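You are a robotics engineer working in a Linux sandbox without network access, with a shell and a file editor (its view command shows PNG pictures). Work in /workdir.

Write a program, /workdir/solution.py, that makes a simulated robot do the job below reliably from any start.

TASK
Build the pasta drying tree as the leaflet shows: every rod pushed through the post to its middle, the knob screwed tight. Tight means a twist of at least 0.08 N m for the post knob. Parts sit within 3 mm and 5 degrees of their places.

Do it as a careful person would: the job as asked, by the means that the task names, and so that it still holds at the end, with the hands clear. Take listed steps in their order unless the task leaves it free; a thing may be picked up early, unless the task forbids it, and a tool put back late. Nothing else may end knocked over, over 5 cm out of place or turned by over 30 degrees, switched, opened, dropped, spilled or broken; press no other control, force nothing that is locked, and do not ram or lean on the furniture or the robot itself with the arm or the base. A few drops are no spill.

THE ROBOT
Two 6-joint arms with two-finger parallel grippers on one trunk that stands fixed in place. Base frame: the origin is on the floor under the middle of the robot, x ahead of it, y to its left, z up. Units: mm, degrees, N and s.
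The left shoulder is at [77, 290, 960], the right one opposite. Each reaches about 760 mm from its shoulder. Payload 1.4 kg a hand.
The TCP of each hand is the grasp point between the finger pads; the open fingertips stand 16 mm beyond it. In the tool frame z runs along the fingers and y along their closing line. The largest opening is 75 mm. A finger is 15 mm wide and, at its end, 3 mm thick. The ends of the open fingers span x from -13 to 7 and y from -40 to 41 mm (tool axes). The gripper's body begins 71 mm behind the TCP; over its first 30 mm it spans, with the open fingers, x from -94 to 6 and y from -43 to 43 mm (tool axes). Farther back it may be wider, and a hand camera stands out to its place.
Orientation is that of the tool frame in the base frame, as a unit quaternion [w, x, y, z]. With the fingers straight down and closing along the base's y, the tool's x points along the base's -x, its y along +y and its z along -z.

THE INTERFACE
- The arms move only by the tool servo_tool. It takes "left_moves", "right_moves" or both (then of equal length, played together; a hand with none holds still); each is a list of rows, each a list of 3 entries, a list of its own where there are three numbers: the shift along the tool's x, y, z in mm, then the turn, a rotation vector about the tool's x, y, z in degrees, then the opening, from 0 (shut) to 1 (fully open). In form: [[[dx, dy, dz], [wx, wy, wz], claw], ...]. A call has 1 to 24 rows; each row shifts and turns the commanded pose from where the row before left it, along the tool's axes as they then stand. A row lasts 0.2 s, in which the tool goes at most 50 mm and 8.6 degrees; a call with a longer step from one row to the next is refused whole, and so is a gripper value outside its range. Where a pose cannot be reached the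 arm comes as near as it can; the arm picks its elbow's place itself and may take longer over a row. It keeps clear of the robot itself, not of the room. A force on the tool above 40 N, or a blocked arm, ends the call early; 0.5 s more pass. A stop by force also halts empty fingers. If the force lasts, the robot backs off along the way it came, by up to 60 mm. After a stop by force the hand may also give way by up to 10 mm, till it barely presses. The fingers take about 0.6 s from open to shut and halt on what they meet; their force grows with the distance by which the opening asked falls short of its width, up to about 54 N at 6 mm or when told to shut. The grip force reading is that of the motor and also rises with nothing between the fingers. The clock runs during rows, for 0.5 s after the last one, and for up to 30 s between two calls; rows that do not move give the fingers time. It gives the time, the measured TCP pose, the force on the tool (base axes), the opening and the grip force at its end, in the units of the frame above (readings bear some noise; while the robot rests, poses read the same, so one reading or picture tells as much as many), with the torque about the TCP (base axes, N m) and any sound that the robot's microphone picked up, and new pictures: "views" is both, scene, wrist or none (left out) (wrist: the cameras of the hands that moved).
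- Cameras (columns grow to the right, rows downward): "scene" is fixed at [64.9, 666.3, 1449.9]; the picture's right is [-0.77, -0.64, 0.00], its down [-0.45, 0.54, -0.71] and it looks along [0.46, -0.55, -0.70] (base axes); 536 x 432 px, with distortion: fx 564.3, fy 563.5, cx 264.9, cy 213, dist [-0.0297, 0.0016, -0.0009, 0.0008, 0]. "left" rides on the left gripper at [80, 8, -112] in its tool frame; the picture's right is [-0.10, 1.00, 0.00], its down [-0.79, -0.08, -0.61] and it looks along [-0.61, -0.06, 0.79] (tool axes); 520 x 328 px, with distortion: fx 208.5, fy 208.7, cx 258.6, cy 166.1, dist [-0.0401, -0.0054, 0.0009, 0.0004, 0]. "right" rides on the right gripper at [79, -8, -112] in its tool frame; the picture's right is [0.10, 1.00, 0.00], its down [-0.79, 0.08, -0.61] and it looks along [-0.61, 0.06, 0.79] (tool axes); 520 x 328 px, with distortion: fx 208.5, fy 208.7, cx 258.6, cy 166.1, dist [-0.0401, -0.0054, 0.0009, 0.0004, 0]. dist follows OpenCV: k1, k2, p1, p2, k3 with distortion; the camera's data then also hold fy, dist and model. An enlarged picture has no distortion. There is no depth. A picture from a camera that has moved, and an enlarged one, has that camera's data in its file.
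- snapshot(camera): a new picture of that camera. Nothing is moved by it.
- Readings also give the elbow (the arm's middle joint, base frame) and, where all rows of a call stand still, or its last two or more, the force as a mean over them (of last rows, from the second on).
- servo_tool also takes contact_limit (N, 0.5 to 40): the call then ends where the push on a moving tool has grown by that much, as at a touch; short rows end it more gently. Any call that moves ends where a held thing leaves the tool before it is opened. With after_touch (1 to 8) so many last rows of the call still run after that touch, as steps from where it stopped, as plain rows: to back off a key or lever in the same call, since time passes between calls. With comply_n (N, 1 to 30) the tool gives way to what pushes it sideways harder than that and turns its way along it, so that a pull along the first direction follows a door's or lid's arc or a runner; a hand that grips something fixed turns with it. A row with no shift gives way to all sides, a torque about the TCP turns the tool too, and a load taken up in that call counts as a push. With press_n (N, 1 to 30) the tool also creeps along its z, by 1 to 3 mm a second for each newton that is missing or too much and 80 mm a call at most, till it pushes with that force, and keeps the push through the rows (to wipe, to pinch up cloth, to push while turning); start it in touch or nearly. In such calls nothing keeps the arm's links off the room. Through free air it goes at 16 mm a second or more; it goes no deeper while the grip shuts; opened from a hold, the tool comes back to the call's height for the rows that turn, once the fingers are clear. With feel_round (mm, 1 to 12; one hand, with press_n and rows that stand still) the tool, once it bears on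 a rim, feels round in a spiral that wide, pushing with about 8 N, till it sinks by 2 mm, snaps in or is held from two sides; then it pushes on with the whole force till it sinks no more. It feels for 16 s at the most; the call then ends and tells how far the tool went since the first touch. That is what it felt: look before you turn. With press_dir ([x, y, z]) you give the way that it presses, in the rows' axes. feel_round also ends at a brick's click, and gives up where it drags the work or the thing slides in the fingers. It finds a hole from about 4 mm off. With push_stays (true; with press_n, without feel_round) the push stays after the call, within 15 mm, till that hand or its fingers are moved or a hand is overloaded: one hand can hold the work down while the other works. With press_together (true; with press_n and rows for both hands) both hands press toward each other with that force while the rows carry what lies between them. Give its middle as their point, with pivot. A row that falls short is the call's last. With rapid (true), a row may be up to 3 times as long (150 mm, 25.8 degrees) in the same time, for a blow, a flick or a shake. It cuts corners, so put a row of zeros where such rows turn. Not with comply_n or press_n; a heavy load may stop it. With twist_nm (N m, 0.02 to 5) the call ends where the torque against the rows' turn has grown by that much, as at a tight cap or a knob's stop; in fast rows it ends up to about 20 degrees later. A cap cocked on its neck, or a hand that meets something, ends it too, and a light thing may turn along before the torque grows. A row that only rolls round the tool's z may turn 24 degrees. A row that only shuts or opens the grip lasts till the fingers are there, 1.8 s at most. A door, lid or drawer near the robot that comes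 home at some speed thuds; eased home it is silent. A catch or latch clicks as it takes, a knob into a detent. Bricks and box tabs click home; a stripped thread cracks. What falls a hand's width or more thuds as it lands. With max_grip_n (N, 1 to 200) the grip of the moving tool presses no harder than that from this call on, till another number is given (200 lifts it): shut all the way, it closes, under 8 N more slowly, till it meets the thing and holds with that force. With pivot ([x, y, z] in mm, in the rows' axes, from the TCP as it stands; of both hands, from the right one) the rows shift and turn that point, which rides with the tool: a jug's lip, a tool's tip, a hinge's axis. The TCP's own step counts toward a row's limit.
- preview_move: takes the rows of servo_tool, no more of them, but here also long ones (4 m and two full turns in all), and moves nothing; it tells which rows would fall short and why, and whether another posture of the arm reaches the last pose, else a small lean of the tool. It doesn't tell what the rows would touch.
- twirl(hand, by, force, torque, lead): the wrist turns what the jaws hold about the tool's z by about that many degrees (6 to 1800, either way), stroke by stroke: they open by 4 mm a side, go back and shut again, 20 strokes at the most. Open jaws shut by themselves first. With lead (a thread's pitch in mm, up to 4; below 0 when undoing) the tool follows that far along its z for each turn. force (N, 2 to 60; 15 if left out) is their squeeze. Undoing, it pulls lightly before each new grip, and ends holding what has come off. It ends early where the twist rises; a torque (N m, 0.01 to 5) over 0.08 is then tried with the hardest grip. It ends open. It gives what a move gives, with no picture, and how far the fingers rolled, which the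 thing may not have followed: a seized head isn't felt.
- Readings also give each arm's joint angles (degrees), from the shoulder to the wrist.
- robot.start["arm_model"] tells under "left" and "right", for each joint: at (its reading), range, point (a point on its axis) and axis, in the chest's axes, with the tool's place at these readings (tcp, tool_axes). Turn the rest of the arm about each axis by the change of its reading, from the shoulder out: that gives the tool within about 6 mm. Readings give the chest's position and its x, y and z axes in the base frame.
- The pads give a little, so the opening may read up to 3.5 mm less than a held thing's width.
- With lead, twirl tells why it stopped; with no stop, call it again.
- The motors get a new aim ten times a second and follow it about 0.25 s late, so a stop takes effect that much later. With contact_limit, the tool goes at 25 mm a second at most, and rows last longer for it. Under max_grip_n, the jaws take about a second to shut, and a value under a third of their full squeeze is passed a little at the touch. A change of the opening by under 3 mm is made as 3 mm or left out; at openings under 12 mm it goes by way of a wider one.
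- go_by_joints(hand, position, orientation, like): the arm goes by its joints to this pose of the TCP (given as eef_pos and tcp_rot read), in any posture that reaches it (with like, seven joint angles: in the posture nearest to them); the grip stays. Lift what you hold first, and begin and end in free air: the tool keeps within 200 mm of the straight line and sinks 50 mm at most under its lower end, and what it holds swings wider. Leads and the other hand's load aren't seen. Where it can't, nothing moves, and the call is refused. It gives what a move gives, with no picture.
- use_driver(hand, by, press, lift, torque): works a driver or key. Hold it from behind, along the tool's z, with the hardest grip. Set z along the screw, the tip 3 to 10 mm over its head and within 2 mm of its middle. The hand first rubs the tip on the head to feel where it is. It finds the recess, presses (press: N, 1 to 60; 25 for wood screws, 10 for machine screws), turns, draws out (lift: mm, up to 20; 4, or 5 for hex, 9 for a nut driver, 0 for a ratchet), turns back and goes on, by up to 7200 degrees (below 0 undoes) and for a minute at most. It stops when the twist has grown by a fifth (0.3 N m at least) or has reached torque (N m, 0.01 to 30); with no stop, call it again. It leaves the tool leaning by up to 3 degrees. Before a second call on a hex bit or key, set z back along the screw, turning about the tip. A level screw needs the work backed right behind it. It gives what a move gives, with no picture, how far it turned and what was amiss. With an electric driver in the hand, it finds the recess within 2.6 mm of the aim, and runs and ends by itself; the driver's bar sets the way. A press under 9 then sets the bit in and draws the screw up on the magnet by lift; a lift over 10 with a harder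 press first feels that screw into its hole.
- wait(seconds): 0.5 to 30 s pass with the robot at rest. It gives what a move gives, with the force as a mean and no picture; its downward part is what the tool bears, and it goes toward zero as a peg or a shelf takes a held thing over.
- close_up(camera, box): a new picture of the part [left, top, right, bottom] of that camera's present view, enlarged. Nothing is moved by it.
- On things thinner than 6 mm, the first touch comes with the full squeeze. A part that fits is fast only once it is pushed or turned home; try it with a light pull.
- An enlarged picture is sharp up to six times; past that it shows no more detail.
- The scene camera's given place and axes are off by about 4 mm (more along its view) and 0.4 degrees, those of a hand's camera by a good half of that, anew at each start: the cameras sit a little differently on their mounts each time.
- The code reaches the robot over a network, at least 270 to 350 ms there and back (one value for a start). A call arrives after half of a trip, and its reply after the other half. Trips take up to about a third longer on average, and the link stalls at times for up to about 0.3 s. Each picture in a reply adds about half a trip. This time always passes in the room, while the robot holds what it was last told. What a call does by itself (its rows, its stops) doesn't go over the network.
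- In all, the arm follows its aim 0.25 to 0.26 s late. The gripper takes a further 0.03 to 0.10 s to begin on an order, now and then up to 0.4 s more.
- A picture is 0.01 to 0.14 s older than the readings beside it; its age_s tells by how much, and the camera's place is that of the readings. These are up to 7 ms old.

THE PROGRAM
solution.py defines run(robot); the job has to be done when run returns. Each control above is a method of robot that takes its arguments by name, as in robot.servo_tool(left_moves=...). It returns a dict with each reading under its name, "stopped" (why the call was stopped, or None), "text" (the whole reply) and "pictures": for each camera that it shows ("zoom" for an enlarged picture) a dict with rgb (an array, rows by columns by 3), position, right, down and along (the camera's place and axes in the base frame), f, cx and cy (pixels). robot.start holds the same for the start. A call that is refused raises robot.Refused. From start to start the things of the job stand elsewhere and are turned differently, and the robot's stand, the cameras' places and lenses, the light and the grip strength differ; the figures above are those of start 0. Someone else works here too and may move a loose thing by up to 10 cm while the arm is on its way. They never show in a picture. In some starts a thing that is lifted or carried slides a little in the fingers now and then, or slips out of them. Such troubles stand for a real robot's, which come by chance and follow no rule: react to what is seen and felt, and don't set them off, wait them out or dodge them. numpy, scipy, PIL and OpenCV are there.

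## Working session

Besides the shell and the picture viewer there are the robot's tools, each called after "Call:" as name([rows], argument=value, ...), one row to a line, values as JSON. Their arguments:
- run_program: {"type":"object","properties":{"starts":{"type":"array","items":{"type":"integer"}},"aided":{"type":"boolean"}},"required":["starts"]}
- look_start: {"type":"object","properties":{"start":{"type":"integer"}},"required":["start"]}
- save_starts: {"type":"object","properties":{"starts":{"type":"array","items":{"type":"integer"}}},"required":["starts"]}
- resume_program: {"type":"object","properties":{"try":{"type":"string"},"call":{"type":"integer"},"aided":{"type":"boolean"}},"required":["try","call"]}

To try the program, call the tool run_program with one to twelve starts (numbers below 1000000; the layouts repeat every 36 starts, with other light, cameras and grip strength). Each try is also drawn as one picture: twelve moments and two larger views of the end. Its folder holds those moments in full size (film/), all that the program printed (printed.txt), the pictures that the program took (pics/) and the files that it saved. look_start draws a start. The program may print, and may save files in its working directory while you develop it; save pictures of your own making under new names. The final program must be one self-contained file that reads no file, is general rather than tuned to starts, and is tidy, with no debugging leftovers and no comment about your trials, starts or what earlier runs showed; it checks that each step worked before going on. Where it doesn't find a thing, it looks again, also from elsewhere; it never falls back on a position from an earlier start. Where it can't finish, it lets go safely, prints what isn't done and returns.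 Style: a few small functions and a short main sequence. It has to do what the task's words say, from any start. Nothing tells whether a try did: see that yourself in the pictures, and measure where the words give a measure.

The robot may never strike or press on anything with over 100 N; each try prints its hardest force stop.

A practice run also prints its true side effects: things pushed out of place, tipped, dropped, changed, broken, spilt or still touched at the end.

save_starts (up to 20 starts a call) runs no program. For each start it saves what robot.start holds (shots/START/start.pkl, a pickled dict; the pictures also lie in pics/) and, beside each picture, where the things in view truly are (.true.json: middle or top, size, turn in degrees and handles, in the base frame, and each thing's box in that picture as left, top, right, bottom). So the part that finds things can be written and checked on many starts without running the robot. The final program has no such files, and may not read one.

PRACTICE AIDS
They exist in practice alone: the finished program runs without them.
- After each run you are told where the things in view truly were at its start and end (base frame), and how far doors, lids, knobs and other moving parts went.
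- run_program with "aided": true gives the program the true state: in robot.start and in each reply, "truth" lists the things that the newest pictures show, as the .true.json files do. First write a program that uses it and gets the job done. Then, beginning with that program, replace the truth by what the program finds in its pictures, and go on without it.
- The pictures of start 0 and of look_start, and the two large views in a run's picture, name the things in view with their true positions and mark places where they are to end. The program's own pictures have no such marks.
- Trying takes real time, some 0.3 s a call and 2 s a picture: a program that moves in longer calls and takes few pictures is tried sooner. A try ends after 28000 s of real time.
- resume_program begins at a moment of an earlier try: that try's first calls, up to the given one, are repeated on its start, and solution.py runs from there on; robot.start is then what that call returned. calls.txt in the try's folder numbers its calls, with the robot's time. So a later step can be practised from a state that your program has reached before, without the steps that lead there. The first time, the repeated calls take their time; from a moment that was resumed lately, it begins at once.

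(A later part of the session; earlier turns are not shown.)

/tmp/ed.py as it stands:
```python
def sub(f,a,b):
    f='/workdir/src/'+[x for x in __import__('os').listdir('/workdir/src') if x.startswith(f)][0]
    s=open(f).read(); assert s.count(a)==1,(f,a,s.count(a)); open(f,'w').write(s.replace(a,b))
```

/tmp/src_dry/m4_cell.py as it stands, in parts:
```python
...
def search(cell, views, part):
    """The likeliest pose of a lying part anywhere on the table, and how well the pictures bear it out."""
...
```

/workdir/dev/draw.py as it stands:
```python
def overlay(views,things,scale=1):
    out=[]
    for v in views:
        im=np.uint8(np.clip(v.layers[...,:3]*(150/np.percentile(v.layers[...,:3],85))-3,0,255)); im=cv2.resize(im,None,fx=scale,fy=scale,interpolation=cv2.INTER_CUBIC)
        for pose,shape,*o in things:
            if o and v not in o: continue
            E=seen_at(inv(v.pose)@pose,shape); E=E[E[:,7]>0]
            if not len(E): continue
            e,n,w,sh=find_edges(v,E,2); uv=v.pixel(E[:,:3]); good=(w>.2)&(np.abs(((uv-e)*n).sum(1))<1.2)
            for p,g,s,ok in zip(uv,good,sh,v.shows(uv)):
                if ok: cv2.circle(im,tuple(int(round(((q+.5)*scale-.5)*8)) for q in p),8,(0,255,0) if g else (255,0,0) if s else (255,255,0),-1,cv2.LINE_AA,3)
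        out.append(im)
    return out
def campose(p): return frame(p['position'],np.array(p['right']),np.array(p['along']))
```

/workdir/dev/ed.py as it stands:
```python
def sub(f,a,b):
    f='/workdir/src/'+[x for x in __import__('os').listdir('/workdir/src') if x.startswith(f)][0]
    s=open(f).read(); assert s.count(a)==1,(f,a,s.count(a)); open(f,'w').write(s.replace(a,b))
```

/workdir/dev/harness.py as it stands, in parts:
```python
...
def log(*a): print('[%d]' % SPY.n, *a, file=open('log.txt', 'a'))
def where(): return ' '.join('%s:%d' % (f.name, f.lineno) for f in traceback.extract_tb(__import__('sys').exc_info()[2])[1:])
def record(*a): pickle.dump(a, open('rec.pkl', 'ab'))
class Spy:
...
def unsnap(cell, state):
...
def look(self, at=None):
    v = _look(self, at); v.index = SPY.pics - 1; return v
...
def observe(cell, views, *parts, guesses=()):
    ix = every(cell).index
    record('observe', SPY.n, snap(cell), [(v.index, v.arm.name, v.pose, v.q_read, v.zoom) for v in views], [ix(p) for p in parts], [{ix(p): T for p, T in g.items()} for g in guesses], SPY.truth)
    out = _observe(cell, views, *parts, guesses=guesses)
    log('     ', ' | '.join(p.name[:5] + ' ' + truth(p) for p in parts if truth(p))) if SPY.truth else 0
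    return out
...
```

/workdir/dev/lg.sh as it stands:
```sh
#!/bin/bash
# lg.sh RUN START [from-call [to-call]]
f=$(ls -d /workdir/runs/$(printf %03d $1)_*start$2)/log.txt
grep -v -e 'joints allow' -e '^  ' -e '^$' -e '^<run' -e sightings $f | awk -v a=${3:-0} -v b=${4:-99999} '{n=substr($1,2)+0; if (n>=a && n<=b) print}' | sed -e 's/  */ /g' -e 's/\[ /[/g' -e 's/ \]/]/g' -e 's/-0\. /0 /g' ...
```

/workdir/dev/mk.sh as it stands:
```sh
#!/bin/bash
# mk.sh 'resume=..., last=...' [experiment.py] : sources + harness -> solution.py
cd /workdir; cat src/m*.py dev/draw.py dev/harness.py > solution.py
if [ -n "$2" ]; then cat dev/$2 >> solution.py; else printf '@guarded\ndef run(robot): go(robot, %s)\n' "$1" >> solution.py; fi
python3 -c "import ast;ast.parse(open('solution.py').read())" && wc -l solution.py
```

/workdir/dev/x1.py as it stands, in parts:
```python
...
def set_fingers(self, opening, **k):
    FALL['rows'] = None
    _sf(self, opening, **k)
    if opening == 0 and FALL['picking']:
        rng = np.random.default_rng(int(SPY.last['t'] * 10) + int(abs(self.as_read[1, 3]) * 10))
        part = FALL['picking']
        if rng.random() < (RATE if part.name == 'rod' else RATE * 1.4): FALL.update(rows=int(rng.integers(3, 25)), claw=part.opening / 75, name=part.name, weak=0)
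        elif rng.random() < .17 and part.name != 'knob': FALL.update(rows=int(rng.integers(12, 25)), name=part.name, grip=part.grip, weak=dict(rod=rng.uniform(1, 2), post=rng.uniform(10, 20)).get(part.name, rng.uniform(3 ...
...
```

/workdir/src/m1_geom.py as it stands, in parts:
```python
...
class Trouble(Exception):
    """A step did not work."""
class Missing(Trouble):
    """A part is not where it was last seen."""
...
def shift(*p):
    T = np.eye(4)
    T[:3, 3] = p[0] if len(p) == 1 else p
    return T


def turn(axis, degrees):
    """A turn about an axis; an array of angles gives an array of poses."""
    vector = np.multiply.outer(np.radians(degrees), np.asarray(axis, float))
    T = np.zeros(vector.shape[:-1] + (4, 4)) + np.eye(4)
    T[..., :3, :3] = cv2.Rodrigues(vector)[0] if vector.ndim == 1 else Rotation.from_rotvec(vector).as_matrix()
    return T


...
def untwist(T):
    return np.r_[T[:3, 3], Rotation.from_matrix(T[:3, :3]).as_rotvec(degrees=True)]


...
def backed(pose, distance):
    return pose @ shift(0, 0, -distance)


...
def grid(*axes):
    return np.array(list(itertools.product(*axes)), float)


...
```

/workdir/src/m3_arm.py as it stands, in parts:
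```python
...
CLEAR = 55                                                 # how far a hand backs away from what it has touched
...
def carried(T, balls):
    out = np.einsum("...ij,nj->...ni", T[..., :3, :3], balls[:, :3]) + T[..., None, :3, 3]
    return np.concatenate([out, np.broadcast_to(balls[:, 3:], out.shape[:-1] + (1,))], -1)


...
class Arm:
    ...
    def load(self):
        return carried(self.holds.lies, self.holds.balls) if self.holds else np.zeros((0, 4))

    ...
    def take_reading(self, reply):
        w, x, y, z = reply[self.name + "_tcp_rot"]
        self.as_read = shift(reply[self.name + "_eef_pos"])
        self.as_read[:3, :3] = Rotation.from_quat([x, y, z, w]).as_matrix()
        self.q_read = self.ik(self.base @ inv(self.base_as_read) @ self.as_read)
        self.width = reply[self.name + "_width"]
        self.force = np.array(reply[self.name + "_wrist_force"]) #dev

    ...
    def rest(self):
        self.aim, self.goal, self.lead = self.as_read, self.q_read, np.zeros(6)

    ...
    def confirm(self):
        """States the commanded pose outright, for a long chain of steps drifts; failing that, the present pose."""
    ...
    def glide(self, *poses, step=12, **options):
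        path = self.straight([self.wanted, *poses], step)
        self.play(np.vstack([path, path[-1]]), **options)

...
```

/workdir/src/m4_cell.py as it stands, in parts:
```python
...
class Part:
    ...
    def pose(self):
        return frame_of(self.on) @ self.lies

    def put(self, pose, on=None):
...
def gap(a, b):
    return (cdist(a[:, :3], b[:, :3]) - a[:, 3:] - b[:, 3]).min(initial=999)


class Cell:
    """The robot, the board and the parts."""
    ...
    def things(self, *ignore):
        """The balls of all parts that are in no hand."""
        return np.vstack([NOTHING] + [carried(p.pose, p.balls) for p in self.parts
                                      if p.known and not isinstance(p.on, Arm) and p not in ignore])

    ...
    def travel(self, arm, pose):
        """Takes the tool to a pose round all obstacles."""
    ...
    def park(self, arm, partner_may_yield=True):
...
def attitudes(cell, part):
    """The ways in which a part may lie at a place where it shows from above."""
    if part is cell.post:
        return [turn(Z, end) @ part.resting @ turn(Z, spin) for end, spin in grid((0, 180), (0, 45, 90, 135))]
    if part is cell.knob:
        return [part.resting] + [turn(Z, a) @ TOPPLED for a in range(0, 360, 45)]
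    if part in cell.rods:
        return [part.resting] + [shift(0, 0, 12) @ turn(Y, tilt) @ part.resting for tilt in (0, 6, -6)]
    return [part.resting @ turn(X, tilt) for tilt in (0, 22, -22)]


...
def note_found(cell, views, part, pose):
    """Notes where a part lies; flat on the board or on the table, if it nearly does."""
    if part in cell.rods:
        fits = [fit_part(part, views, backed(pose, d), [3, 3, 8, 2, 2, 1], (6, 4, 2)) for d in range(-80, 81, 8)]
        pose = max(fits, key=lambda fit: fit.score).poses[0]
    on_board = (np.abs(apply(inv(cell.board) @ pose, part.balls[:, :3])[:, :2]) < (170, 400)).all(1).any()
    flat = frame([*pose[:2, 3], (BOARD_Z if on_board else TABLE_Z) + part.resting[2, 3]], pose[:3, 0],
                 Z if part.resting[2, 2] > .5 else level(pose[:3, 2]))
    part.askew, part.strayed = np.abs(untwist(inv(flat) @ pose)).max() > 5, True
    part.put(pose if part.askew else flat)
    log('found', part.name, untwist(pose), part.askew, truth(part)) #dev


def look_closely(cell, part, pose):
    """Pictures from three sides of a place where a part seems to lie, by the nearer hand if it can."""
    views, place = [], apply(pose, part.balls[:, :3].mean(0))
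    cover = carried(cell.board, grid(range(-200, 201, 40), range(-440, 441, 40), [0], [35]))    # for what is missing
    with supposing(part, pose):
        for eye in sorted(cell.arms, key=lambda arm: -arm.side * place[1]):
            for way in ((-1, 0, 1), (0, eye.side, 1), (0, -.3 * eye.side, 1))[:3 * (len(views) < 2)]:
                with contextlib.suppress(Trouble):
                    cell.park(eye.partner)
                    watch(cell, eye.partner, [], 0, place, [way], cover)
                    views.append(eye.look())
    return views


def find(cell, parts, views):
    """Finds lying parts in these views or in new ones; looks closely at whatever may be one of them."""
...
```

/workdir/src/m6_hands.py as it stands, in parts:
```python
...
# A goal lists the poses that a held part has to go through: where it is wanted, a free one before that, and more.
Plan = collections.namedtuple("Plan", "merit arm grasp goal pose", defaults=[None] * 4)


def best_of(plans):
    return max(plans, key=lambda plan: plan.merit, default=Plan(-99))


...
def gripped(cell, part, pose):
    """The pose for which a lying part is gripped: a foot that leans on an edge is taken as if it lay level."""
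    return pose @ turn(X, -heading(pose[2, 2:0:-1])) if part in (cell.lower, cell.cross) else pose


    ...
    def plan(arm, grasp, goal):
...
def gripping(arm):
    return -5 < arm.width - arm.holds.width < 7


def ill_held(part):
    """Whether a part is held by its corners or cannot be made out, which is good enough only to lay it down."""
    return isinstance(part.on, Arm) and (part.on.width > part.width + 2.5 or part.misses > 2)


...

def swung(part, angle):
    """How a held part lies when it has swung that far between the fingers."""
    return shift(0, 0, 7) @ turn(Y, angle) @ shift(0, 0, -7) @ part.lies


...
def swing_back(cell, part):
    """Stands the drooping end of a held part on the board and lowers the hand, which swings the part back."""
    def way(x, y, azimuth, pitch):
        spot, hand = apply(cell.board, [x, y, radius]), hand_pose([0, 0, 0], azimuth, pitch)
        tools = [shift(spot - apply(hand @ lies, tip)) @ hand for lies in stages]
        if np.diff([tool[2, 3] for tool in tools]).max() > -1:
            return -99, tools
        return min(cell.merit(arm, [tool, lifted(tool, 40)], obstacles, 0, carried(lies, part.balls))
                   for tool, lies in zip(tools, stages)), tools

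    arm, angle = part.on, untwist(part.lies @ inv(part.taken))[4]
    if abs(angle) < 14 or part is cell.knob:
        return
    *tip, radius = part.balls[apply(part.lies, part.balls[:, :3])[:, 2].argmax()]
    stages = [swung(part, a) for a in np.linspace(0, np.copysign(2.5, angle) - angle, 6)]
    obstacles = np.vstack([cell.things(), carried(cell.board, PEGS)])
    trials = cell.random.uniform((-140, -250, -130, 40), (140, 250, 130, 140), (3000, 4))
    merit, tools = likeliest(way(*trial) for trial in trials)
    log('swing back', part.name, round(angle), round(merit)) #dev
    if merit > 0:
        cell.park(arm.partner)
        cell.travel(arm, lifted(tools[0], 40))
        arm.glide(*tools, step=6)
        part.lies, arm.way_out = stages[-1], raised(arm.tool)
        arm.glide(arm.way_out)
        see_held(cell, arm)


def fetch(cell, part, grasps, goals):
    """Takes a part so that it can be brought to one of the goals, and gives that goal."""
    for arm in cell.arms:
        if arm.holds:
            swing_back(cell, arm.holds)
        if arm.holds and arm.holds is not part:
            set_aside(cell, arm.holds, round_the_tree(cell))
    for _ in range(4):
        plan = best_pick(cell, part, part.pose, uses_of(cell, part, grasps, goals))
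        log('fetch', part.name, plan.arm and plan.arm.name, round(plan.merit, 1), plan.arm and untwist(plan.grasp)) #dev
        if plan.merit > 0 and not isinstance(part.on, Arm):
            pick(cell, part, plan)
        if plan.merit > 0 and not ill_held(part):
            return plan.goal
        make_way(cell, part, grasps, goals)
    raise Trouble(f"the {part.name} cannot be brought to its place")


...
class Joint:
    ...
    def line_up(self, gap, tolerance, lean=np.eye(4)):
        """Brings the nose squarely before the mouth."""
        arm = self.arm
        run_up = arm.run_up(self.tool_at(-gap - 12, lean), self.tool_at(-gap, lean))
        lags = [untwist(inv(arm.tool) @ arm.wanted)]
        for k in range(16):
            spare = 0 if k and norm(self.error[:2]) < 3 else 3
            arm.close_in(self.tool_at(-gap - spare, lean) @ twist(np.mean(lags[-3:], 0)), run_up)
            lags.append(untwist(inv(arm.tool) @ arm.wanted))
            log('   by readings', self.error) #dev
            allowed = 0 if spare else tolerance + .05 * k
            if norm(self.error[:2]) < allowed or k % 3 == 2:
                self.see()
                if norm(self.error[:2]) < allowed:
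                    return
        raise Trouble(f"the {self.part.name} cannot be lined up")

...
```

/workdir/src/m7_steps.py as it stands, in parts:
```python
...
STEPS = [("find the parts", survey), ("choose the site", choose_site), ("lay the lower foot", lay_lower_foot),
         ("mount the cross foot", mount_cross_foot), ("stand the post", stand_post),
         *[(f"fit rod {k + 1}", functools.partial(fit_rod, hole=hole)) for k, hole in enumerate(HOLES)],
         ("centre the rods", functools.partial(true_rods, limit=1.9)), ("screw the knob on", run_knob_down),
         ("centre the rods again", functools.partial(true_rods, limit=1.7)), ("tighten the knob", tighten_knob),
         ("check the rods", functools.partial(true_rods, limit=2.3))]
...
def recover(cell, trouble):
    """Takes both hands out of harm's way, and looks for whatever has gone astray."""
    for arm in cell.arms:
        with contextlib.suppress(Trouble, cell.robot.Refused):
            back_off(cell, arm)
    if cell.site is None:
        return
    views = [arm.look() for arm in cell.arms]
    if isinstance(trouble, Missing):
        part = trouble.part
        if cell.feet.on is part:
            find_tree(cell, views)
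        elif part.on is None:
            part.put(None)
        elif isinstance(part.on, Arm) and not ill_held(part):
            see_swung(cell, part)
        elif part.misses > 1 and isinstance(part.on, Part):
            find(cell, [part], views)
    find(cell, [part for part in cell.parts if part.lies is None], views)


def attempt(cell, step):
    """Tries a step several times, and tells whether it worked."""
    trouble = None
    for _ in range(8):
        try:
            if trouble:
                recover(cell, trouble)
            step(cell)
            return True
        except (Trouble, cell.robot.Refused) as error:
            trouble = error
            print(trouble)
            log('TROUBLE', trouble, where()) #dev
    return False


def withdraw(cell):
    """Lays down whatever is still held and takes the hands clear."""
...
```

View /tmp/a.png

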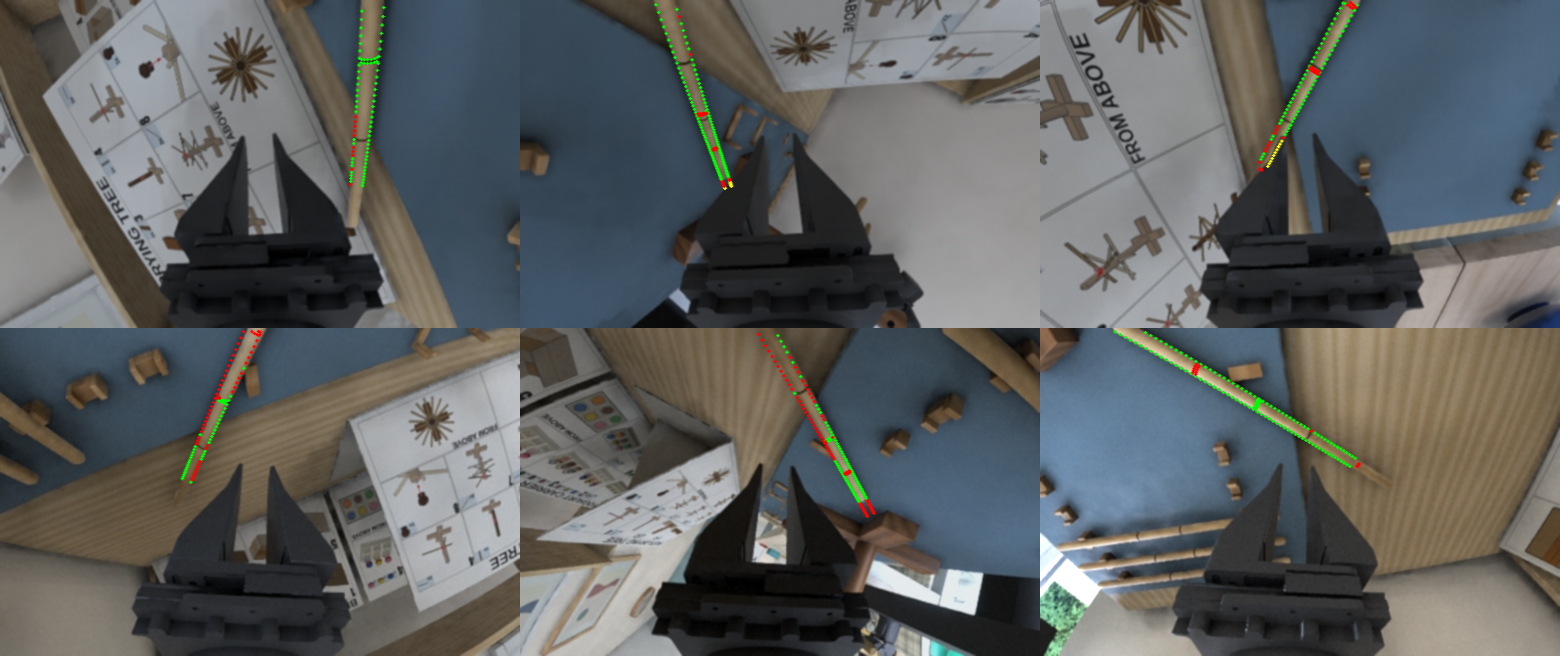

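```bash
cd /workdir; cat > /tmp/e.py <<'E'
exec(open('/workdir/dev/ed.py').read())
sub('m4','''    cover = carried(cell.board, grid(range(-200, 201, 40), range(-440, 441, 40), [0], [35]))    # for what is missing
''','''    cover = carried(cell.board, grid(range(-200, 201, 40), range(-440, 441, 40), [0], [50]))    # for what is missing
    cover = np.vstack([cover, [*place, 90]])
''')
sub('m4','for d in range(-80, 81, 8)]','for d in range(-136, 137, 8)]')
sub('m4','''    return [part.resting @ turn(X, tilt) for tilt in (0, 22, -22)]
''','''    leaning = [shift(0, 0, 14) @ part.resting @ turn(Y, tilt) for tilt in (8, -8)]
    on_edge = [shift(0, 0, 10) @ part.resting @ turn(X, tilt) for tilt in (90, -90)]
    return [part.resting @ turn(X, tilt) for tilt in (0, 22, -22)] + leaning + on_edge
''')
sub('m6','''def swung(part, angle):
''','''def tip_over(cell, foot):
    """Tips a foot that stands on its side back onto its sole."""
    def option(arm, along, grasp):
        tools = [edge @ turn(X, a * side) @ shift(along, 12 * side, 30) @ grasp for a in (0, 25, 50)]
        merit = cell.merit(arm, tools + [backed(tool, CLEAR) for tool in tools], cell.things(foot), 40)
        return Plan(merit, arm, goal=tools)

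    upright = gripped(cell, foot, foot.pose)
    side = np.sign(foot.pose[:3, 2] @ upright[:3, 1])
    edge = upright @ shift(0, -12 * side, -22)
    merit, arm, _, tools, _ = best_of(itertools.starmap(option, itertools.product(cell.arms, (0, 30, -90, -120), foot.grasps)))
    log('tip over', foot.name, merit) #dev
    if merit <= 0:
        raise Trouble(f"the {foot.name} cannot be laid flat")
    cell.park(arm.partner)
    arm.opening = 44
    cell.travel(arm, backed(tools[0], CLEAR))
    observe(cell, [arm.look()], foot)
    tools = [gripped(cell, foot, foot.pose) @ inv(upright) @ tool for tool in tools]
    arm.glide(tools[0], step=6)
    arm.set_fingers(0, max_grip_n=10)
    foot.put(None)
    arm.glide(*tools[1:])
    arm.set_fingers(40)
    arm.glide(backed(arm.tool, CLEAR), step=6)
    find(cell, [foot], [arm.look()])


def swing_of(part):
    """How far a held part has swung between the fingers since it was picked up."""
    return untwist(part.lies @ inv(part.taken))[4]


def swung(part, angle):
''')
sub('m6','''    arm, angle = part.on, untwist(part.lies @ inv(part.taken))[4]
    if abs(angle) < 14 or part is cell.knob:''','''    arm, angle = part.on, swing_of(part)
    if abs(angle) < SWING or part is cell.knob:''')
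sub('m6','''        if plan.merit > 0 and not ill_held(part):''','''        if plan.merit > 0 and not ill_held(part) and abs(swing_of(part)) < SWING:''')
sub('m6','''        arm = self.arm
        run_up = arm.run_up(''','''        arm = self.arm
        if abs(swing_of(self.part)) >= SWING:
            raise Trouble(f"the {self.part.name} has swung in the hand")
        run_up = arm.run_up(''')
sub('m6','''defaults=[None] * 4)
''','''defaults=[None] * 4)
SWING = 12      # a held part that has swung farther than this is gripped anew
''')
sub('m7','''    find(cell, [part for part in cell.parts if part.lies is None], views)
''','''    find(cell, [part for part in cell.parts if part.lies is None], views)
    for foot in (cell.lower, cell.cross):
        if not foot.on and abs(foot.pose[2, 1]) > .85:
            tip_over(cell, foot)
''')
sub('m7','''    trouble = None
    for _ in range(8):
        try:
            if trouble:
                recover(cell, trouble)
            step(cell)
            return True
        except (Trouble, cell.robot.Refused) as error:
            trouble = error
            print(trouble)
            log('TROUBLE', trouble, where()) #dev
    return False
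''','''    troubles = []
    while len(troubles) < 16 and sum("not found" in str(trouble) for trouble in troubles) < 6:
        try:
            if troubles:
                recover(cell, troubles[-1])
            step(cell)
            return True
        except (Trouble, cell.robot.Refused) as trouble:
            troubles.append(trouble)
            print(trouble)
            log('TROUBLE', trouble, where()) #dev
    return False
''')
E
python3 /tmp/e.py; cat >> dev/harness.py <<'E'
def midway(robot, cases, last=99):
    """cases: (run dir, call, step); takes up the state of the last look before that call, and begins with a trouble"""
    for d, call, step in cases:
        f = open('/workdir/runs/%s/rec.pkl' % d, 'rb'); R = []
        with contextlib.suppress(EOFError):
            while True: R.append(pickle.load(f))
        r = [r for r in R if r[0] == 'call' and r[1] <= call and 'left_eef_pos' in r[4]][-1][4]
        if sum(norm(np.subtract(r[s + '_eef_pos'], robot.start[s + '_eef_pos'])) for s in ('left', 'right')) < 5: break
    print('midway', d, call)
    first = [r for r in R if r[0] == 'start'][0][1]; state = [r for r in R if r[0] == 'observe' and r[1] <= call][-1][2]
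    spy = Spy(robot, call); spy.__dict__.update(start=first, first=first); cell = Cell(spy); unsnap(cell, state); record('start', first)
    for a in cell.arms:
        a.base, a.way_out, a.trail = a.usual_base, None, []; a.take_reading(robot.start); a.rest(); a.confirm()
        a.opening = 0 if a.holds else a.width
        if a.holds and a.holds.taken is None: a.holds.taken = a.holds.lies
    held = [a.holds for a in cell.arms if a.holds and gripping(a)]
    once = [Missing(held[0]) if held else Trouble('resumed')]
    def again(cell):
        if once: raise once.pop()
        STEPS[step][1](cell)
    for k, (name, f) in list(enumerate(STEPS))[step:min(last, step + 1)]:
        log('=== STEP', k, name)
        if not attempt(cell, again if k == step else f): log('=== FAILED', name); print('FAILED', name); break
    withdraw(cell)
E
cat > dev/x2.py <<'E'
@guarded
def run(robot): midway(robot, CASES)
CASES = [('042_start73', 137, 3), ('041_start54', 490, 7), ('042_start84', 867, 9), ('042_start85', 307, 3), ('042_start80', 238, 4), ('041_start48', 226, 4), ('041_start42', 634, 8)]
E
for a in "41 54 490" "42 84 867" "41 48 253" "41 42 634" "41 39 415"; do set -- $a; awk -v n=$3 '/STEP/{s=$0} {k=substr($1,2)+0; if(k>n){print s; exit}}' runs/0$1_start$2/log.txt; done; grep -E "TROUBLE" runs/041_start48/log.txt runs/041_start54/log.txt runs/041_start42/log.txt | cut -c1-120 | awk -F: '{c[$1]++} c[$1]<4'; sed -n '488,492p' runs/041_start54/calls.txt | cut -c1-100
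```

```text
[464] === STEP 6 fit rod 2
[847] === STEP 10 fit rod 6
[171] === STEP 4 stand the post
[600] === STEP 7 fit rod 3
[159] === STEP 4 stand the post
runs/041_start48/log.txt:[190] TROUBLE the left arm was stopped: the held thing left the tool stand_post:1729 slot_in:16
runs/041_start48/log.txt:[230] TROUBLE the right arm was stopped: the held thing left the tool stand_post:1729 slot_in:1
runs/041_start48/log.txt:[253] TROUBLE the post cannot be moved stand_post:1729 slot_in:1659 fetch:1578 make_way:1563 se
runs/041_start54/log.txt:[104] TROUBLE the cross foot is not where it was mount_cross_foot:1724 slot_in:1659 fetch:1575 
runs/041_start54/log.txt:[266] TROUBLE the left arm was stopped: the held thing left the tool fit_rod:1973 thread_rod:18
runs/041_start54/log.txt:[490] TROUBLE the rod is not where it was fit_rod:1973 thread_rod:1870 see:1611 observe:2343 ob
runs/041_start42/log.txt:[120] TROUBLE the left arm was stopped: the held thing left the tool lay_lower_foot:1718 put_do
runs/041_start42/log.txt:[157] TROUBLE the left arm was stopped: the held thing left the tool lay_lower_foot:1718 put_do
runs/041_start42/log.txt:[196] TROUBLE the left arm was stopped: the held thing left the tool lay_lower_foot:1718 put_do
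488 839.5 s snapshot
489 840.0 s snapshot
490 840.6 s close_up
491 846.2 s servo_tool
492 846.6 s snapshot
```

```bash
cd /workdir; grep -E "TROUBLE" runs/041_start39/log.txt runs/041_start42/log.txt | cut -c1-100 | grep -E "\[(3|4|6)[0-9][0-9]\]" | head -5; cat > dev/x2.py <<'E'
@guarded
def run(robot): midway(robot, CASES)
CASES = [('042_start73', 137, 3), ('042_start80', 238, 4), ('041_start48', 230, 4), ('042_start85', 307, 3), ('041_start54', 490, 6), ('041_start42', 634, 7), ('042_start84', 867, 10), ('041_start44', 1156, 14)]
E
bash dev/mk.sh '' x2.py
```

```text
runs/041_start39/log.txt:[360] TROUBLE the post was not found recover:2231 find:1195
runs/041_start39/log.txt:[415] TROUBLE the post cannot be moved stand_post:1729 slot_in:1659 fetch:1
runs/041_start39/log.txt:[417] TROUBLE the post cannot be moved stand_post:1729 slot_in:1659 fetch:1
runs/041_start39/log.txt:[419] TROUBLE the post cannot be moved stand_post:1729 slot_in:1659 fetch:1
runs/041_start39/log.txt:[421] TROUBLE the post cannot be moved stand_post:1729 slot_in:1659 fetch:1
2525 solution.py
```

Call:
resume_program(try="042_start73", call=137, aided=true)

```text
start 73: the program ran to its end; ended at 671 s after 216 calls; force stops 0; side effects: pasta knob on the floor; picture: runs/043_start73/film.png
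truly, at the start (base frame, mm): lower foot middle [264.0, 90.0, 764.0], turned -134.0 degrees; cross foot middle [307.0, 219.0, 764.0], turned -1.0 degrees; drilled post middle [472.0, 16.0, 774.0], turned -138.0 degrees; drying rod middle [340.0, 368.0, 765.0], turned -1.0 degrees; drying rod middle [339.0, 328.0, 765.0], turned -1.0 degrees; drying rod middle [338.0, 288.0, 765.0], turned -1.0 degrees; drying rod middle [330.0, -181.0, 765.0], turned -1.0 degrees; drying rod middle [330.0, -221.0, 765.0], turned -1.0 degrees; drying rod middle [329.0, -261.0, 765.0], turned -1.0 degrees; drying rod middle [328.0, -301.0, 765.0], turned -1.0 degrees; drying rod middle [328.0, -341.0, 765.0], turned -1.0 degrees; post knob middle [304.0, -117.0, 771.0], turned -118.0 degrees; dowel board middle [334.0, 14.0, 757.0], turned -91.0 degrees; drying tree leaflet middle [687.0, 146.0, 873.0], turned -91.0 degrees
truly, at the end (base frame, mm): lower foot middle [328.0, 0.0, 764.0], turned 72.0 degrees; cross foot middle [327.0, 0.0, 764.0], turned -18.0 degrees; drilled post middle [472.0, 16.0, 774.0], turned -138.0 degrees; drying rod middle [340.0, 368.0, 765.0], turned -1.0 degrees; drying rod middle [339.0, 328.0, 765.0], turned -1.0 degrees; drying rod middle [338.0, 288.0, 765.0], turned -1.0 degrees; drying rod middle [330.0, -181.0, 765.0], turned -1.0 degrees; drying rod middle [330.0, -221.0, 765.0], turned -1.0 degrees; drying rod middle [329.0, -261.0, 765.0], turned -1.0 degrees; drying rod middle [328.0, -301.0, 765.0], turned -1.0 degrees; drying rod middle [327.0, -341.0, 765.0], turned -1.0 degrees; dowel board middle [334.0, 13.0, 757.0], turned -91.0 degrees
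midway 042_start73 137
resumed
the cross foot is not in the hand
the cross foot is not where it was
```

Call:
resume_program(try="042_start80", call=238, aided=true)

```text
start 80: the program ran to its end; ended at 551 s after 84 calls; force stops 0; side effects: none; picture: runs/044_start80/film.png
truly, at the start (base frame, mm): lower foot middle [442.0, 53.0, 764.0], turned 167.0 degrees; cross foot middle [479.0, 181.0, 764.0], turned -180.0 degrees; drilled post middle [624.0, -18.0, 774.0], turned -137.0 degrees; drying rod middle [488.0, 332.0, 765.0], turned 0.0 degrees; drying rod middle [488.0, 292.0, 765.0], turned 0.0 degrees; drying rod middle [487.0, 252.0, 765.0], turned 0.0 degrees; drying rod middle [485.0, -218.0, 765.0], turned 0.0 degrees; drying rod middle [485.0, -258.0, 765.0], turned 0.0 degrees; drying rod middle [485.0, -298.0, 765.0], turned 0.0 degrees; drying rod middle [484.0, -338.0, 765.0], turned 0.0 degrees; drying rod middle [484.0, -378.0, 765.0], turned 0.0 degrees; post knob middle [526.0, -68.0, 771.0], turned -68.0 degrees; dowel board middle [486.0, -23.0, 757.0], turned -90.0 degrees
truly, at the end (base frame, mm): lower foot middle [413.0, 1.0, 764.0], turned -156.0 degrees; cross foot middle [413.0, 1.0, 764.0], turned 114.0 degrees; drilled post middle [413.0, 1.0, 916.0], turned 25.0 degrees; drying rod middle [488.0, 332.0, 765.0], turned 0.0 degrees; drying rod middle [488.0, 292.0, 765.0], turned 0.0 degrees; drying rod middle [487.0, 252.0, 765.0], turned 0.0 degrees; drying rod middle [485.0, -218.0, 765.0], turned 0.0 degrees; drying rod middle [485.0, -258.0, 765.0], turned 0.0 degrees; drying rod middle [485.0, -298.0, 765.0], turned 0.0 degrees; drying rod middle [485.0, -338.0, 765.0], turned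 0.0 degrees; drying rod middle [484.0, -378.0, 765.0], turned 0.0 degrees; post knob middle [541.0, -143.0, 771.0], turned -82.0 degrees
midway 042_start80 238
the post is not where it was
```

```bash
cd /workdir; bash dev/lg.sh 43 73 | grep -E "TROUBLE|found|tip over|candidates|look closely|fingers|fetch" | cut -c1-150 | head -50; bash dev/lg.sh 44 80 | grep -E "TROUBLE|found|swing|candidates|look closely|fingers|fetch" | cut -c1-150
```

```text
[139] TROUBLE resumed again:2517
[140] fingers left 19.0 19.1
[143] candidates cross foot 2 [(57, 351, 127), (46, 379, 125), (45, 307, 138), (42, 355, 118)]
[143] look closely cross foot [351.3 127.3 768.9 -91.9 2.2 -0.3] 0.58
[159] candidates cross foot 3 [(70, 337, 128), (63, 337, 128), (41, 335, 125), (38, 334, 124)]
[159] found cross foot [337 128.7 773.3 -89.4 1.8 -1.4] True true [335 127 774] y-2 t90 err [2 2 -1]
[159] tip over cross foot 25.5183691946022
[168] fingers right 0 24.1
[170] fingers right 40 39.9
[172] candidates cross foot 1 [(21, 448, 177), (21, 384, 180), (20, 382, 163), (16, 461, 168)]
[172] look closely cross foot [448.2 177.7 747.3 -3.5 0.5 -1.8] 0.22
[188] candidates cross foot 3 [(48, 337, 120), (46, 337, 120), (45, 340, 120), (43, 338, 120)]
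[194] candidates cross foot 3 [(57, 341, 122), (56, 331, 128), (55, 339, 130), (55, 336, 130)]
[194] look closely cross foot [341.4 122.7 775.9 90 -1.8 1.2] 0.58
[207] candidates cross foot 3 [(46, 344, 118), (45, 335, 117), (45, 334, 116), (45, 335, 117)]
[212] candidates cross foot 1 [(43, 357, 115), (42, 359, 123), (42, 361, 124), (41, 354, 134)]
[212] look closely cross foot [357.8 115.3 769.3 89.2 -1.4 -0.3] 0.43
[224] candidates cross foot 3 [(63, 338, 121), (62, 338, 121), (46, 337, 118), (43, 342, 120)]
[224] found cross foot [338.2 121.7 772.9 -41 0.9 -1.6] True true [337 121 776] y-2 t46 err [1 1 -3]
[235] fingers left 0 23.4
[235] TROUBLE the cross foot is not in the hand again:2518 mount_cross_foot:1820 lay_lower_foot:1810 set_aside:1562 pick:1507 check_grip:1485
[236] fingers left 42.4 42.6
[239] candidates cross foot 2 [(60, 342, 120), (55, 327, 121), (55, 343, 121), (52, 338, 120)]
[239] look closely cross foot [342.5 120.6 772 -92.3 2.2 -1.9] 0.6
[254] candidates cross foot 3 [(66, 339, 122), (31, 339, 118), (27, 355, 131), (24, 350, 125)]
[254] found cross foot [339.5 122 771.6 91 -1.7 -2] True true [338 122 774] y-2 t90 err [1 0 -2]
[254] tip over cross foot 22.12419371424494
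[258] TROUBLE the cross foot is not where it was recover:2333 tip_over:1602 observe:2447 observe:1346
[261] candidates cross foot 2 [(65, 306, 198), (64, 305, 197), (63, 307, 198), (56, 315, 202)]
[261] look closely cross foot [306.5 198.4 770.7 -92.5 1.8 -2.9] 0.65
[277] candidates cross foot 3 [(60, 301, 197), (59, 301, 197), (59, 301, 197), (53, 301, 197)]
[277] found cross foot [301.1 197.3 772 -88.9 2.4 -1.9] True true [301 196 774] y-3 t90 err [0 1 -2]
[277] tip over cross foot 12.175352566696084
[283] fingers left 0 23.8
[285] fingers left 40 39.9
[287] candidates cross foot 1 [(49, 299, 169), (41, 306, 167), (38, 316, 168), (33, 327, 180)]
[287] look closely cross foot [299.9 170 765 0.4 0.5 -0.2] 0.5
[300] candidates cross foot 3 [(76, 302, 170), (45, 268, 170), (41, 338, 170)]
[300] found cross foot [302.9 170.8 762.5 -0.4 0.5 -0.1] False true [301 171 764] y0 t0 err [2 0 0]
[300] fetch cross foot left 26.2 [45 0 9 0 165 0]
[309] fingers left 0 43.6
[344] fingers left 62 61.4
[240] TROUBLE the post is not where it was again:2517
[247] swing back post 20 -99
[247] fetch post None -99 None
[253] fingers right 50 49.9
[255] fetch post right 7.2 [6 4.7 70.3 122.1 42.1 -90.4]
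[266] fingers right 0 35.2
[311] fingers right 50 50.2
```

```bash
cd /workdir; cat > /tmp/e.py <<'E'
exec(open('/workdir/dev/ed.py').read())
s=open('/workdir/src/m6_hands.py').read()
a=s.index('def tip_over'); b=s.index("    log('tip over'")
s=s[:a]+'''def tip_over(cell, foot):
    """Draws a foot that stands on its side to where it has room, and tips it back onto its sole."""
    def option(arm, grasp, along, drawn):
        *ways, flat = [edge @ shift(0, d * side, 0) @ turn(X, a * side) @ shift(0, 12 * side, 22)
                       for d, a in ((0, 0), (drawn, 0), (drawn, 25), (drawn, 50), (drawn, 90))]
        tools = [way @ shift(along, 0, 8) @ grasp for way in ways]
        merit = cell.merit(arm, tools + [backed(tool, CLEAR) for tool in tools], obstacles, 40)
        room = gap(carried(flat @ inv(upright) @ foot.pose, foot.balls), obstacles)
        return Plan(min(merit, 15 + room) * (1 - abs(drawn) / 200), arm, goal=tools)

    upright, obstacles = gripped(cell, foot, foot.pose), cell.things(foot)
    side = np.sign(foot.pose[:3, 2] @ upright[:3, 1])
    edge = upright @ shift(0, -12 * side, -22)
    options = itertools.product(cell.arms, foot.grasps, (0, -90), (0, 25, 50))
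    merit, arm, _, tools, _ = best_of(itertools.starmap(option, options))
'''+s[b:]
open('/workdir/src/m6_hands.py','w').write(s)
E
python3 /tmp/e.py; bash dev/mk.sh '' x2.py
```

```text
2529 solution.py
```

Call:
resume_program(try="041_start54", call=490, aided=true)

```text
start 54: the program ran to its end; ended at 1029 s after 121 calls; force stops 0; side effects: none; picture: runs/045_start54/film.png
truly, at the start (base frame, mm): lower foot middle [391.0, -27.0, 764.0], turned 62.0 degrees; cross foot middle [444.0, 210.0, 764.0], turned 1.0 degrees; drilled post middle [616.0, 14.0, 774.0], turned -136.0 degrees; drying rod middle [470.0, 361.0, 765.0], turned 1.0 degrees; drying rod middle [471.0, 321.0, 765.0], turned 1.0 degrees; drying rod middle [472.0, 281.0, 765.0], turned 1.0 degrees; drying rod middle [483.0, -189.0, 765.0], turned 1.0 degrees; drying rod middle [484.0, -229.0, 765.0], turned 1.0 degrees; drying rod middle [485.0, -269.0, 765.0], turned 1.0 degrees; drying rod middle [486.0, -309.0, 765.0], turned 1.0 degrees; drying rod middle [486.0, -349.0, 765.0], turned 1.0 degrees; post knob middle [558.0, -88.0, 771.0], turned 101.0 degrees; dowel board middle [478.0, 6.0, 757.0], turned -89.0 degrees
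truly, at the end (base frame, mm): lower foot middle [410.0, 15.0, 764.0], turned 75.0 degrees; cross foot middle [410.0, 15.0, 764.0], turned -15.0 degrees; drilled post middle [410.0, 15.0, 916.0], turned -105.0 degrees; drying rod middle [471.0, 361.0, 765.0], turned 1.0 degrees; drying rod middle [410.0, 15.0, 905.0], turned -104.0 degrees; drying rod middle [472.0, 281.0, 765.0], turned 1.0 degrees; drying rod middle [409.0, 16.0, 925.0], turned -13.0 degrees; drying rod middle [484.0, -229.0, 765.0], turned 1.0 degrees; drying rod middle [485.0, -269.0, 765.0], turned 1.0 degrees; drying rod middle [486.0, -309.0, 765.0], turned 1.0 degrees; drying rod middle [487.0, -349.0, 765.0], turned 1.0 degrees; post knob middle [558.0, -88.0, 771.0], turned 101.0 degrees
midway 041_start54 490
the rod is not where it was
```

Call:
resume_program(try="041_start48", call=230, aided=true)

```text
start 48: the program ran to its end; ended at 641 s after 120 calls; force stops 0; side effects: none; picture: runs/046_start48/film.png
truly, at the start (base frame, mm): lower foot middle [366.0, 8.0, 764.0], turned -37.0 degrees; cross foot middle [352.0, 193.0, 764.0], turned -1.0 degrees; drilled post middle [518.0, -9.0, 774.0], turned -138.0 degrees; drying rod middle [383.0, 343.0, 765.0], turned -1.0 degrees; drying rod middle [383.0, 303.0, 765.0], turned -1.0 degrees; drying rod middle [383.0, 263.0, 765.0], turned -1.0 degrees; drying rod middle [378.0, -207.0, 765.0], turned -1.0 degrees; drying rod middle [378.0, -247.0, 765.0], turned -1.0 degrees; drying rod middle [377.0, -287.0, 765.0], turned -1.0 degrees; drying rod middle [377.0, -327.0, 765.0], turned -1.0 degrees; drying rod middle [377.0, -367.0, 765.0], turned -1.0 degrees; post knob middle [396.0, -136.0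, 771.0], turned -8.0 degrees; dowel board middle [380.0, -12.0, 757.0], turned -91.0 degrees
truly, at the end (base frame, mm): lower foot middle [376.0, 0.0, 764.0], turned -105.0 degrees; cross foot middle [376.0, 0.0, 764.0], turned -16.0 degrees; drilled post middle [376.0, 0.0, 916.0], turned 75.0 degrees; drying rod middle [383.0, 343.0, 765.0], turned -1.0 degrees; drying rod middle [383.0, 303.0, 765.0], turned -1.0 degrees; drying rod middle [382.0, 263.0, 765.0], turned -1.0 degrees; drying rod middle [378.0, -207.0, 765.0], turned -1.0 degrees; drying rod middle [378.0, -247.0, 765.0], turned -1.0 degrees; drying rod middle [377.0, -287.0, 765.0], turned -1.0 degrees; drying rod middle [377.0, -327.0, 765.0], turned -1.0 degrees; drying rod middle [376.0, -367.0, 765.0], turned -1.0 degrees; post knob middle [230.0, -142.0, 771.0], turned -74.0 degrees; dowel board middle [380.0, -12.0, 757.0], turned -91.0 degrees
midway 041_start48 230
resumed
```

Call:
resume_program(try="042_start85", call=307, aided=true)

```text
start 85: the program ran to its end; ended at 663 s after 93 calls; force stops 0; side effects: none; picture: runs/047_start85/film.png
truly, at the start (base frame, mm): lower foot middle [363.0, 0.0, 764.0], turned -97.0 degrees; cross foot middle [445.0, 174.0, 764.0], turned 170.0 degrees; drilled post middle [612.0, -9.0, 774.0], turned -137.0 degrees; drying rod middle [475.0, 342.0, 765.0], turned 0.0 degrees; drying rod middle [475.0, 302.0, 765.0], turned 0.0 degrees; drying rod middle [474.0, 262.0, 765.0], turned 0.0 degrees; drying rod middle [473.0, -208.0, 765.0], turned 0.0 degrees; drying rod middle [473.0, -248.0, 765.0], turned 0.0 degrees; drying rod middle [473.0, -288.0, 765.0], turned 0.0 degrees; drying rod middle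 [473.0, -328.0, 765.0], turned 0.0 degrees; drying rod middle [472.0, -368.0, 765.0], turned 0.0 degrees; post knob middle [545.0, -46.0, 771.0], turned 30.0 degrees; dowel board middle [474.0, -13.0, 757.0], turned -90.0 degrees
truly, at the end (base frame, mm): lower foot middle [405.0, 1.0, 764.0], turned -120.0 degrees; cross foot middle [405.0, 1.0, 764.0], turned 151.0 degrees; drilled post middle [612.0, -9.0, 774.0], turned -136.0 degrees; drying rod middle [475.0, 342.0, 765.0], turned 0.0 degrees; drying rod middle [475.0, 302.0, 765.0], turned 0.0 degrees; drying rod middle [474.0, 262.0, 765.0], turned 0.0 degrees; drying rod middle [473.0, -208.0, 765.0], turned 0.0 degrees; drying rod middle [473.0, -248.0, 765.0], turned 0.0 degrees; drying rod middle [473.0, -288.0, 765.0], turned 0.0 degrees; drying rod middle [473.0, -328.0, 765.0], turned 0.0 degrees; drying rod middle [472.0, -368.0, 765.0], turned 0.0 degrees; post knob middle [525.0, -144.0, 771.0], turned 70.0 degrees
midway 042_start85 307
resumed
```

Call:
resume_program(try="042_start73", call=137, aided=true)

```text
start 73: the program ran to its end; ended at 461 s after 115 calls; force stops 0; side effects: pasta knob on the floor; picture: runs/048_start73/film.png
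truly, at the start (base frame, mm): lower foot middle [264.0, 90.0, 764.0], turned -134.0 degrees; cross foot middle [307.0, 219.0, 764.0], turned -1.0 degrees; drilled post middle [472.0, 16.0, 774.0], turned -138.0 degrees; drying rod middle [340.0, 368.0, 765.0], turned -1.0 degrees; drying rod middle [339.0, 328.0, 765.0], turned -1.0 degrees; drying rod middle [338.0, 288.0, 765.0], turned -1.0 degrees; drying rod middle [330.0, -181.0, 765.0], turned -1.0 degrees; drying rod middle [330.0, -221.0, 765.0], turned -1.0 degrees; drying rod middle [329.0, -261.0, 765.0], turned -1.0 degrees; drying rod middle [328.0, -301.0, 765.0], turned -1.0 degrees; drying rod middle [328.0, -341.0, 765.0], turned -1.0 degrees; post knob middle [304.0, -117.0, 771.0], turned -118.0 degrees; dowel board middle [334.0, 14.0, 757.0], turned -91.0 degrees; drying tree leaflet middle [687.0, 146.0, 873.0], turned -91.0 degrees
truly, at the end (base frame, mm): lower foot middle [330.0, 1.0, 764.0], turned 72.0 degrees; cross foot middle [330.0, 1.0, 764.0], turned -18.0 degrees; drilled post middle [472.0, 16.0, 774.0], turned -138.0 degrees; drying rod middle [340.0, 368.0, 765.0], turned -1.0 degrees; drying rod middle [339.0, 328.0, 765.0], turned -1.0 degrees; drying rod middle [338.0, 288.0, 765.0], turned -1.0 degrees; drying rod middle [330.0, -181.0, 765.0], turned -1.0 degrees; drying rod middle [330.0, -221.0, 765.0], turned -1.0 degrees; drying rod middle [329.0, -261.0, 765.0], turned -1.0 degrees; drying rod middle [328.0, -301.0, 765.0], turned -1.0 degrees; drying rod middle [328.0, -341.0, 765.0], turned -1.0 degrees; dowel board middle [334.0, 13.0, 757.0], turned -91.0 degrees
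midway 042_start73 137
resumed
```

```bash
cd /workdir; for a in "45 54" "46 48" "47 85" "48 73"; do echo == $a; bash dev/lg.sh $a | grep -E "TROUBLE|found|tip over|swing back|fetch|FAILED|CRASH" | cut -c1-140; done; tail -4 solution.py | cut -c1-200
```

```text
== 45 54
[492] TROUBLE the rod is not where it was again:2521
[499] swing back rod 41 9
[512] fetch rod right 31.7 [-13 0.6 78.8 -145 -0.5 -106.6]
== 46 48
[232] TROUBLE resumed again:2521
[253] found post [476.3 86.2 794.8 -23 115.6 -95.3] True true [549 -28 778] y32 t98 err [3 -2 -2]
[253] fetch post right -13.1 [5.5 -4.9 71.1 -124.8 47.9 82.6]
[276] fetch post left 9.8 [1.1 7.6 70.3 88.3 76.8 -65.4]
== 47 85
[309] TROUBLE resumed again:2521
[330] found cross foot [430.1 61.3 781.8 -1.4 -10.3 -13.5] True true [426 62 784] y166 t10 err [4 -1 -2]
[349] fetch cross foot left 29.7 [45 0 9 0 150 0]
== 48 73
[139] TROUBLE resumed again:2521
[159] found cross foot [336.5 128.5 773.6 -89.4 2 -1.4] True true [335 127 774] y-2 t90 err [1 2 0]
[159] tip over cross foot 3.5166873456445282
[183] found cross foot [334.2 147.2 763.8 0 0.8 -3.3] False true [335 146 764] y-3 t0 err [-1 1 0]
[203] fetch cross foot left 27.1 [45 0 9 0 150 0]
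    withdraw(cell)
@guarded
def run(robot): midway(robot, CASES)
CASES = [('042_start73', 137, 3), ('042_start80', 238, 4), ('041_start48', 230, 4), ('042_start85', 307, 3), ('041_start54', 490, 6), ('041_start42', 634, 7), ('042_start84', 867, 10), ('041_start44',
```

```bash
cd /workdir; cat > dev/build.py <<'E'
import glob,re,ast,sys
src=''.join(open(f).read() for f in sorted(glob.glob('/workdir/src/m*.py')))
lines=src.split('\n'); out=[l for l in lines if not l.rstrip().endswith('#dev')]
text='\n'.join(out); tree=ast.parse(text)
open(sys.argv[1] if len(sys.argv)>1 else '/workdir/solution.py','w').write(text)
print(len(out),'lines')
for i,l in enumerate(out):
    if len(l)>120: print('long',i+1,len(l),l.strip()[:70])
    if re.search(r'\blog\(|#dev|SPY|truth',l): print('dev?',i+1,l.strip()[:80])
# unused names
import collections
loads=collections.Counter(n.id for n in ast.walk(tree) if isinstance(n,ast.Name) and isinstance(n.ctx,ast.Load))
attrs=collections.Counter(n.attr for n in ast.walk(tree) if isinstance(n,ast.Attribute) and isinstance(n.ctx,ast.Load))
for n in tree.body:
    names=[n.name] if isinstance(n,(ast.FunctionDef,ast.ClassDef)) else [x.id for x in ast.walk(n) if isinstance(x,ast.Name) and isinstance(x.ctx,ast.Store)] if isinstance(n,ast.Assign) else [(a.asname or a.name).split('.')[0] for a in n.names] if isinstance(n,(ast.Import,ast.ImportFrom)) else []
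    for x in names:
        if not loads[x] and x not in('run','_'): print('unused global',x)
for f in ast.walk(tree):
    if isinstance(f,ast.FunctionDef):
        L={x.id for x in ast.walk(f) if isinstance(x,ast.Name) and isinstance(x.ctx,ast.Load)}
        for x in {x.id for x in ast.walk(f) if isinstance(x,ast.Name) and isinstance(x.ctx,ast.Store)}|{a.arg for a in f.args.args}:
            if x not in L and x not in('_','self'): print('unused local',f.name,x)
    if isinstance(f,ast.ClassDef):
        for m in f.body:
            if isinstance(m,ast.FunctionDef) and not attrs[m.name] and not m.name.startswith('__'): print('unused method',f.name,m.name)
for x in {n.attr for n in ast.walk(tree) if isinstance(n,ast.Attribute) and isinstance(n.ctx,ast.Store)}:
    if not attrs[x]: print('unused attr',x)
import builtins
defined={x.id for x in ast.walk(tree) if isinstance(x,ast.Name) and isinstance(x.ctx,ast.Store)}|{n.name for n in ast.walk(tree) if isinstance(n,(ast.FunctionDef,ast.ClassDef))}|{a.arg for a in ast.walk(tree) if isinstance(a,ast.arg)}|{(a.asname or a.name).split('.')[0] for n in ast.walk(tree) if isinstance(n,(ast.Import,ast.ImportFrom)) for a in n.names}|{n.name for n in ast.walk(tree) if isinstance(n,ast.ExceptHandler)}
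print('undefined',[x for x in loads if x not in defined and not hasattr(builtins,x)])
E
python3 dev/build.py /tmp/final.py; sed -n 1,107p src/m1_geom.py
```

```text
2344 lines
dev? 383 warm, red = np.log(rgb[..., 0] / rgb[..., 2]), np.log(rgb[..., 0] / rgb[..., 1])
dev? 393 red = np.log(c[:, 0] / c[:, 1])
dev? 421 warm, red, light = np.log([c[..., 0] / c[..., 2], c[..., 0] / c[..., 1], c.mean(
dev? 441 hidden = (grey[:, near].max(1) > .7) | (light[:, near].max(1) < np.log(40))
long 589 122 half = np.vstack([chain([-3, y + 2, 10], [-6, y + 7, -58], 7, 13), cha
long 1190 124 worth, pose, part = likeliest((worth, pose, part) for part in parts fo
long 1519 121 stands = RACK if part in cell.rods else [CRADLE, CRADLE @ shift(0, 0, 
long 1521 122 toppled = part is cell.knob and part.pose[2, 2] < .7 and spin > 20    
long 1538 122 for place, room in itertools.islice(free_places(cell, part, keep_clear
unused local fingers_shape eye
undefined []
"""Builds the pasta drying tree: two feet, the post, eight rods and the knob.

Poses are 4 x 4 matrices in the base frame; units are mm, degrees, N and s.
Parts are measured by fitting their known outlines to edges in the pictures.
"""
import collections
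import contextlib
import copy
import functools
import itertools

import cv2
import numpy as np
from numpy.linalg import inv, norm
from scipy.optimize import least_squares
from scipy.spatial.distance import cdist
from scipy.spatial.transform import Rotation


class Trouble(Exception):
    """A step did not work."""


class Missing(Trouble):
    """A part is not where it was last seen."""

    def __init__(self, part):
        super().__init__(f"the {part.name} is not where it was")
        self.part = part


# ---------------------------------------------------------------- frames

X, Y, Z = np.eye(3)


def shift(*p):
    T = np.eye(4)
    T[:3, 3] = p[0] if len(p) == 1 else p
    return T


def turn(axis, degrees):
    """A turn about an axis; an array of angles gives an array of poses."""
    vector = np.multiply.outer(np.radians(degrees), np.asarray(axis, float))
    T = np.zeros(vector.shape[:-1] + (4, 4)) + np.eye(4)
    T[..., :3, :3] = cv2.Rodrigues(vector)[0] if vector.ndim == 1 else Rotation.from_rotvec(vector).as_matrix()
    return T


def twist(v):
    return shift(v[:3]) @ turn(v[3:6], 1)


def untwist(T):
    return np.r_[T[:3, 3], Rotation.from_matrix(T[:3, :3]).as_rotvec(degrees=True)]


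def between(A, B, part):
    """The pose part of the way from A to B."""
    return A @ twist(part * untwist(inv(A) @ B))


def frame(origin, x, z):
    """The pose with this origin and z axis whose x axis is nearest to x."""
    T = shift(origin)
    y = unit(np.cross(z, x))
    T[:3, :3] = np.column_stack([np.cross(y, unit(z)), y, unit(z)])
    return T


def lifted(pose, height):
    return shift(0, 0, height) @ pose


def backed(pose, distance):
    return pose @ shift(0, 0, -distance)


def apply(T, points):
    return np.asarray(points) @ T[:3, :3].T + T[:3, 3]


def unit(v):
    return v / np.maximum(norm(v, axis=-1, keepdims=True), 1e-9)


def level(v):
    return unit(v * [1, 1, 0])


def heading(v):
    return np.degrees(np.arctan2(v[1], v[0]))


def wrap(degrees, period=360):
    return (degrees + period / 2) % period - period / 2


def ramp(x, low, high):
    return np.clip((x - low) / (high - low), 0, 1)


def grid(*axes):
    return np.array(list(itertools.product(*axes)), float)
```

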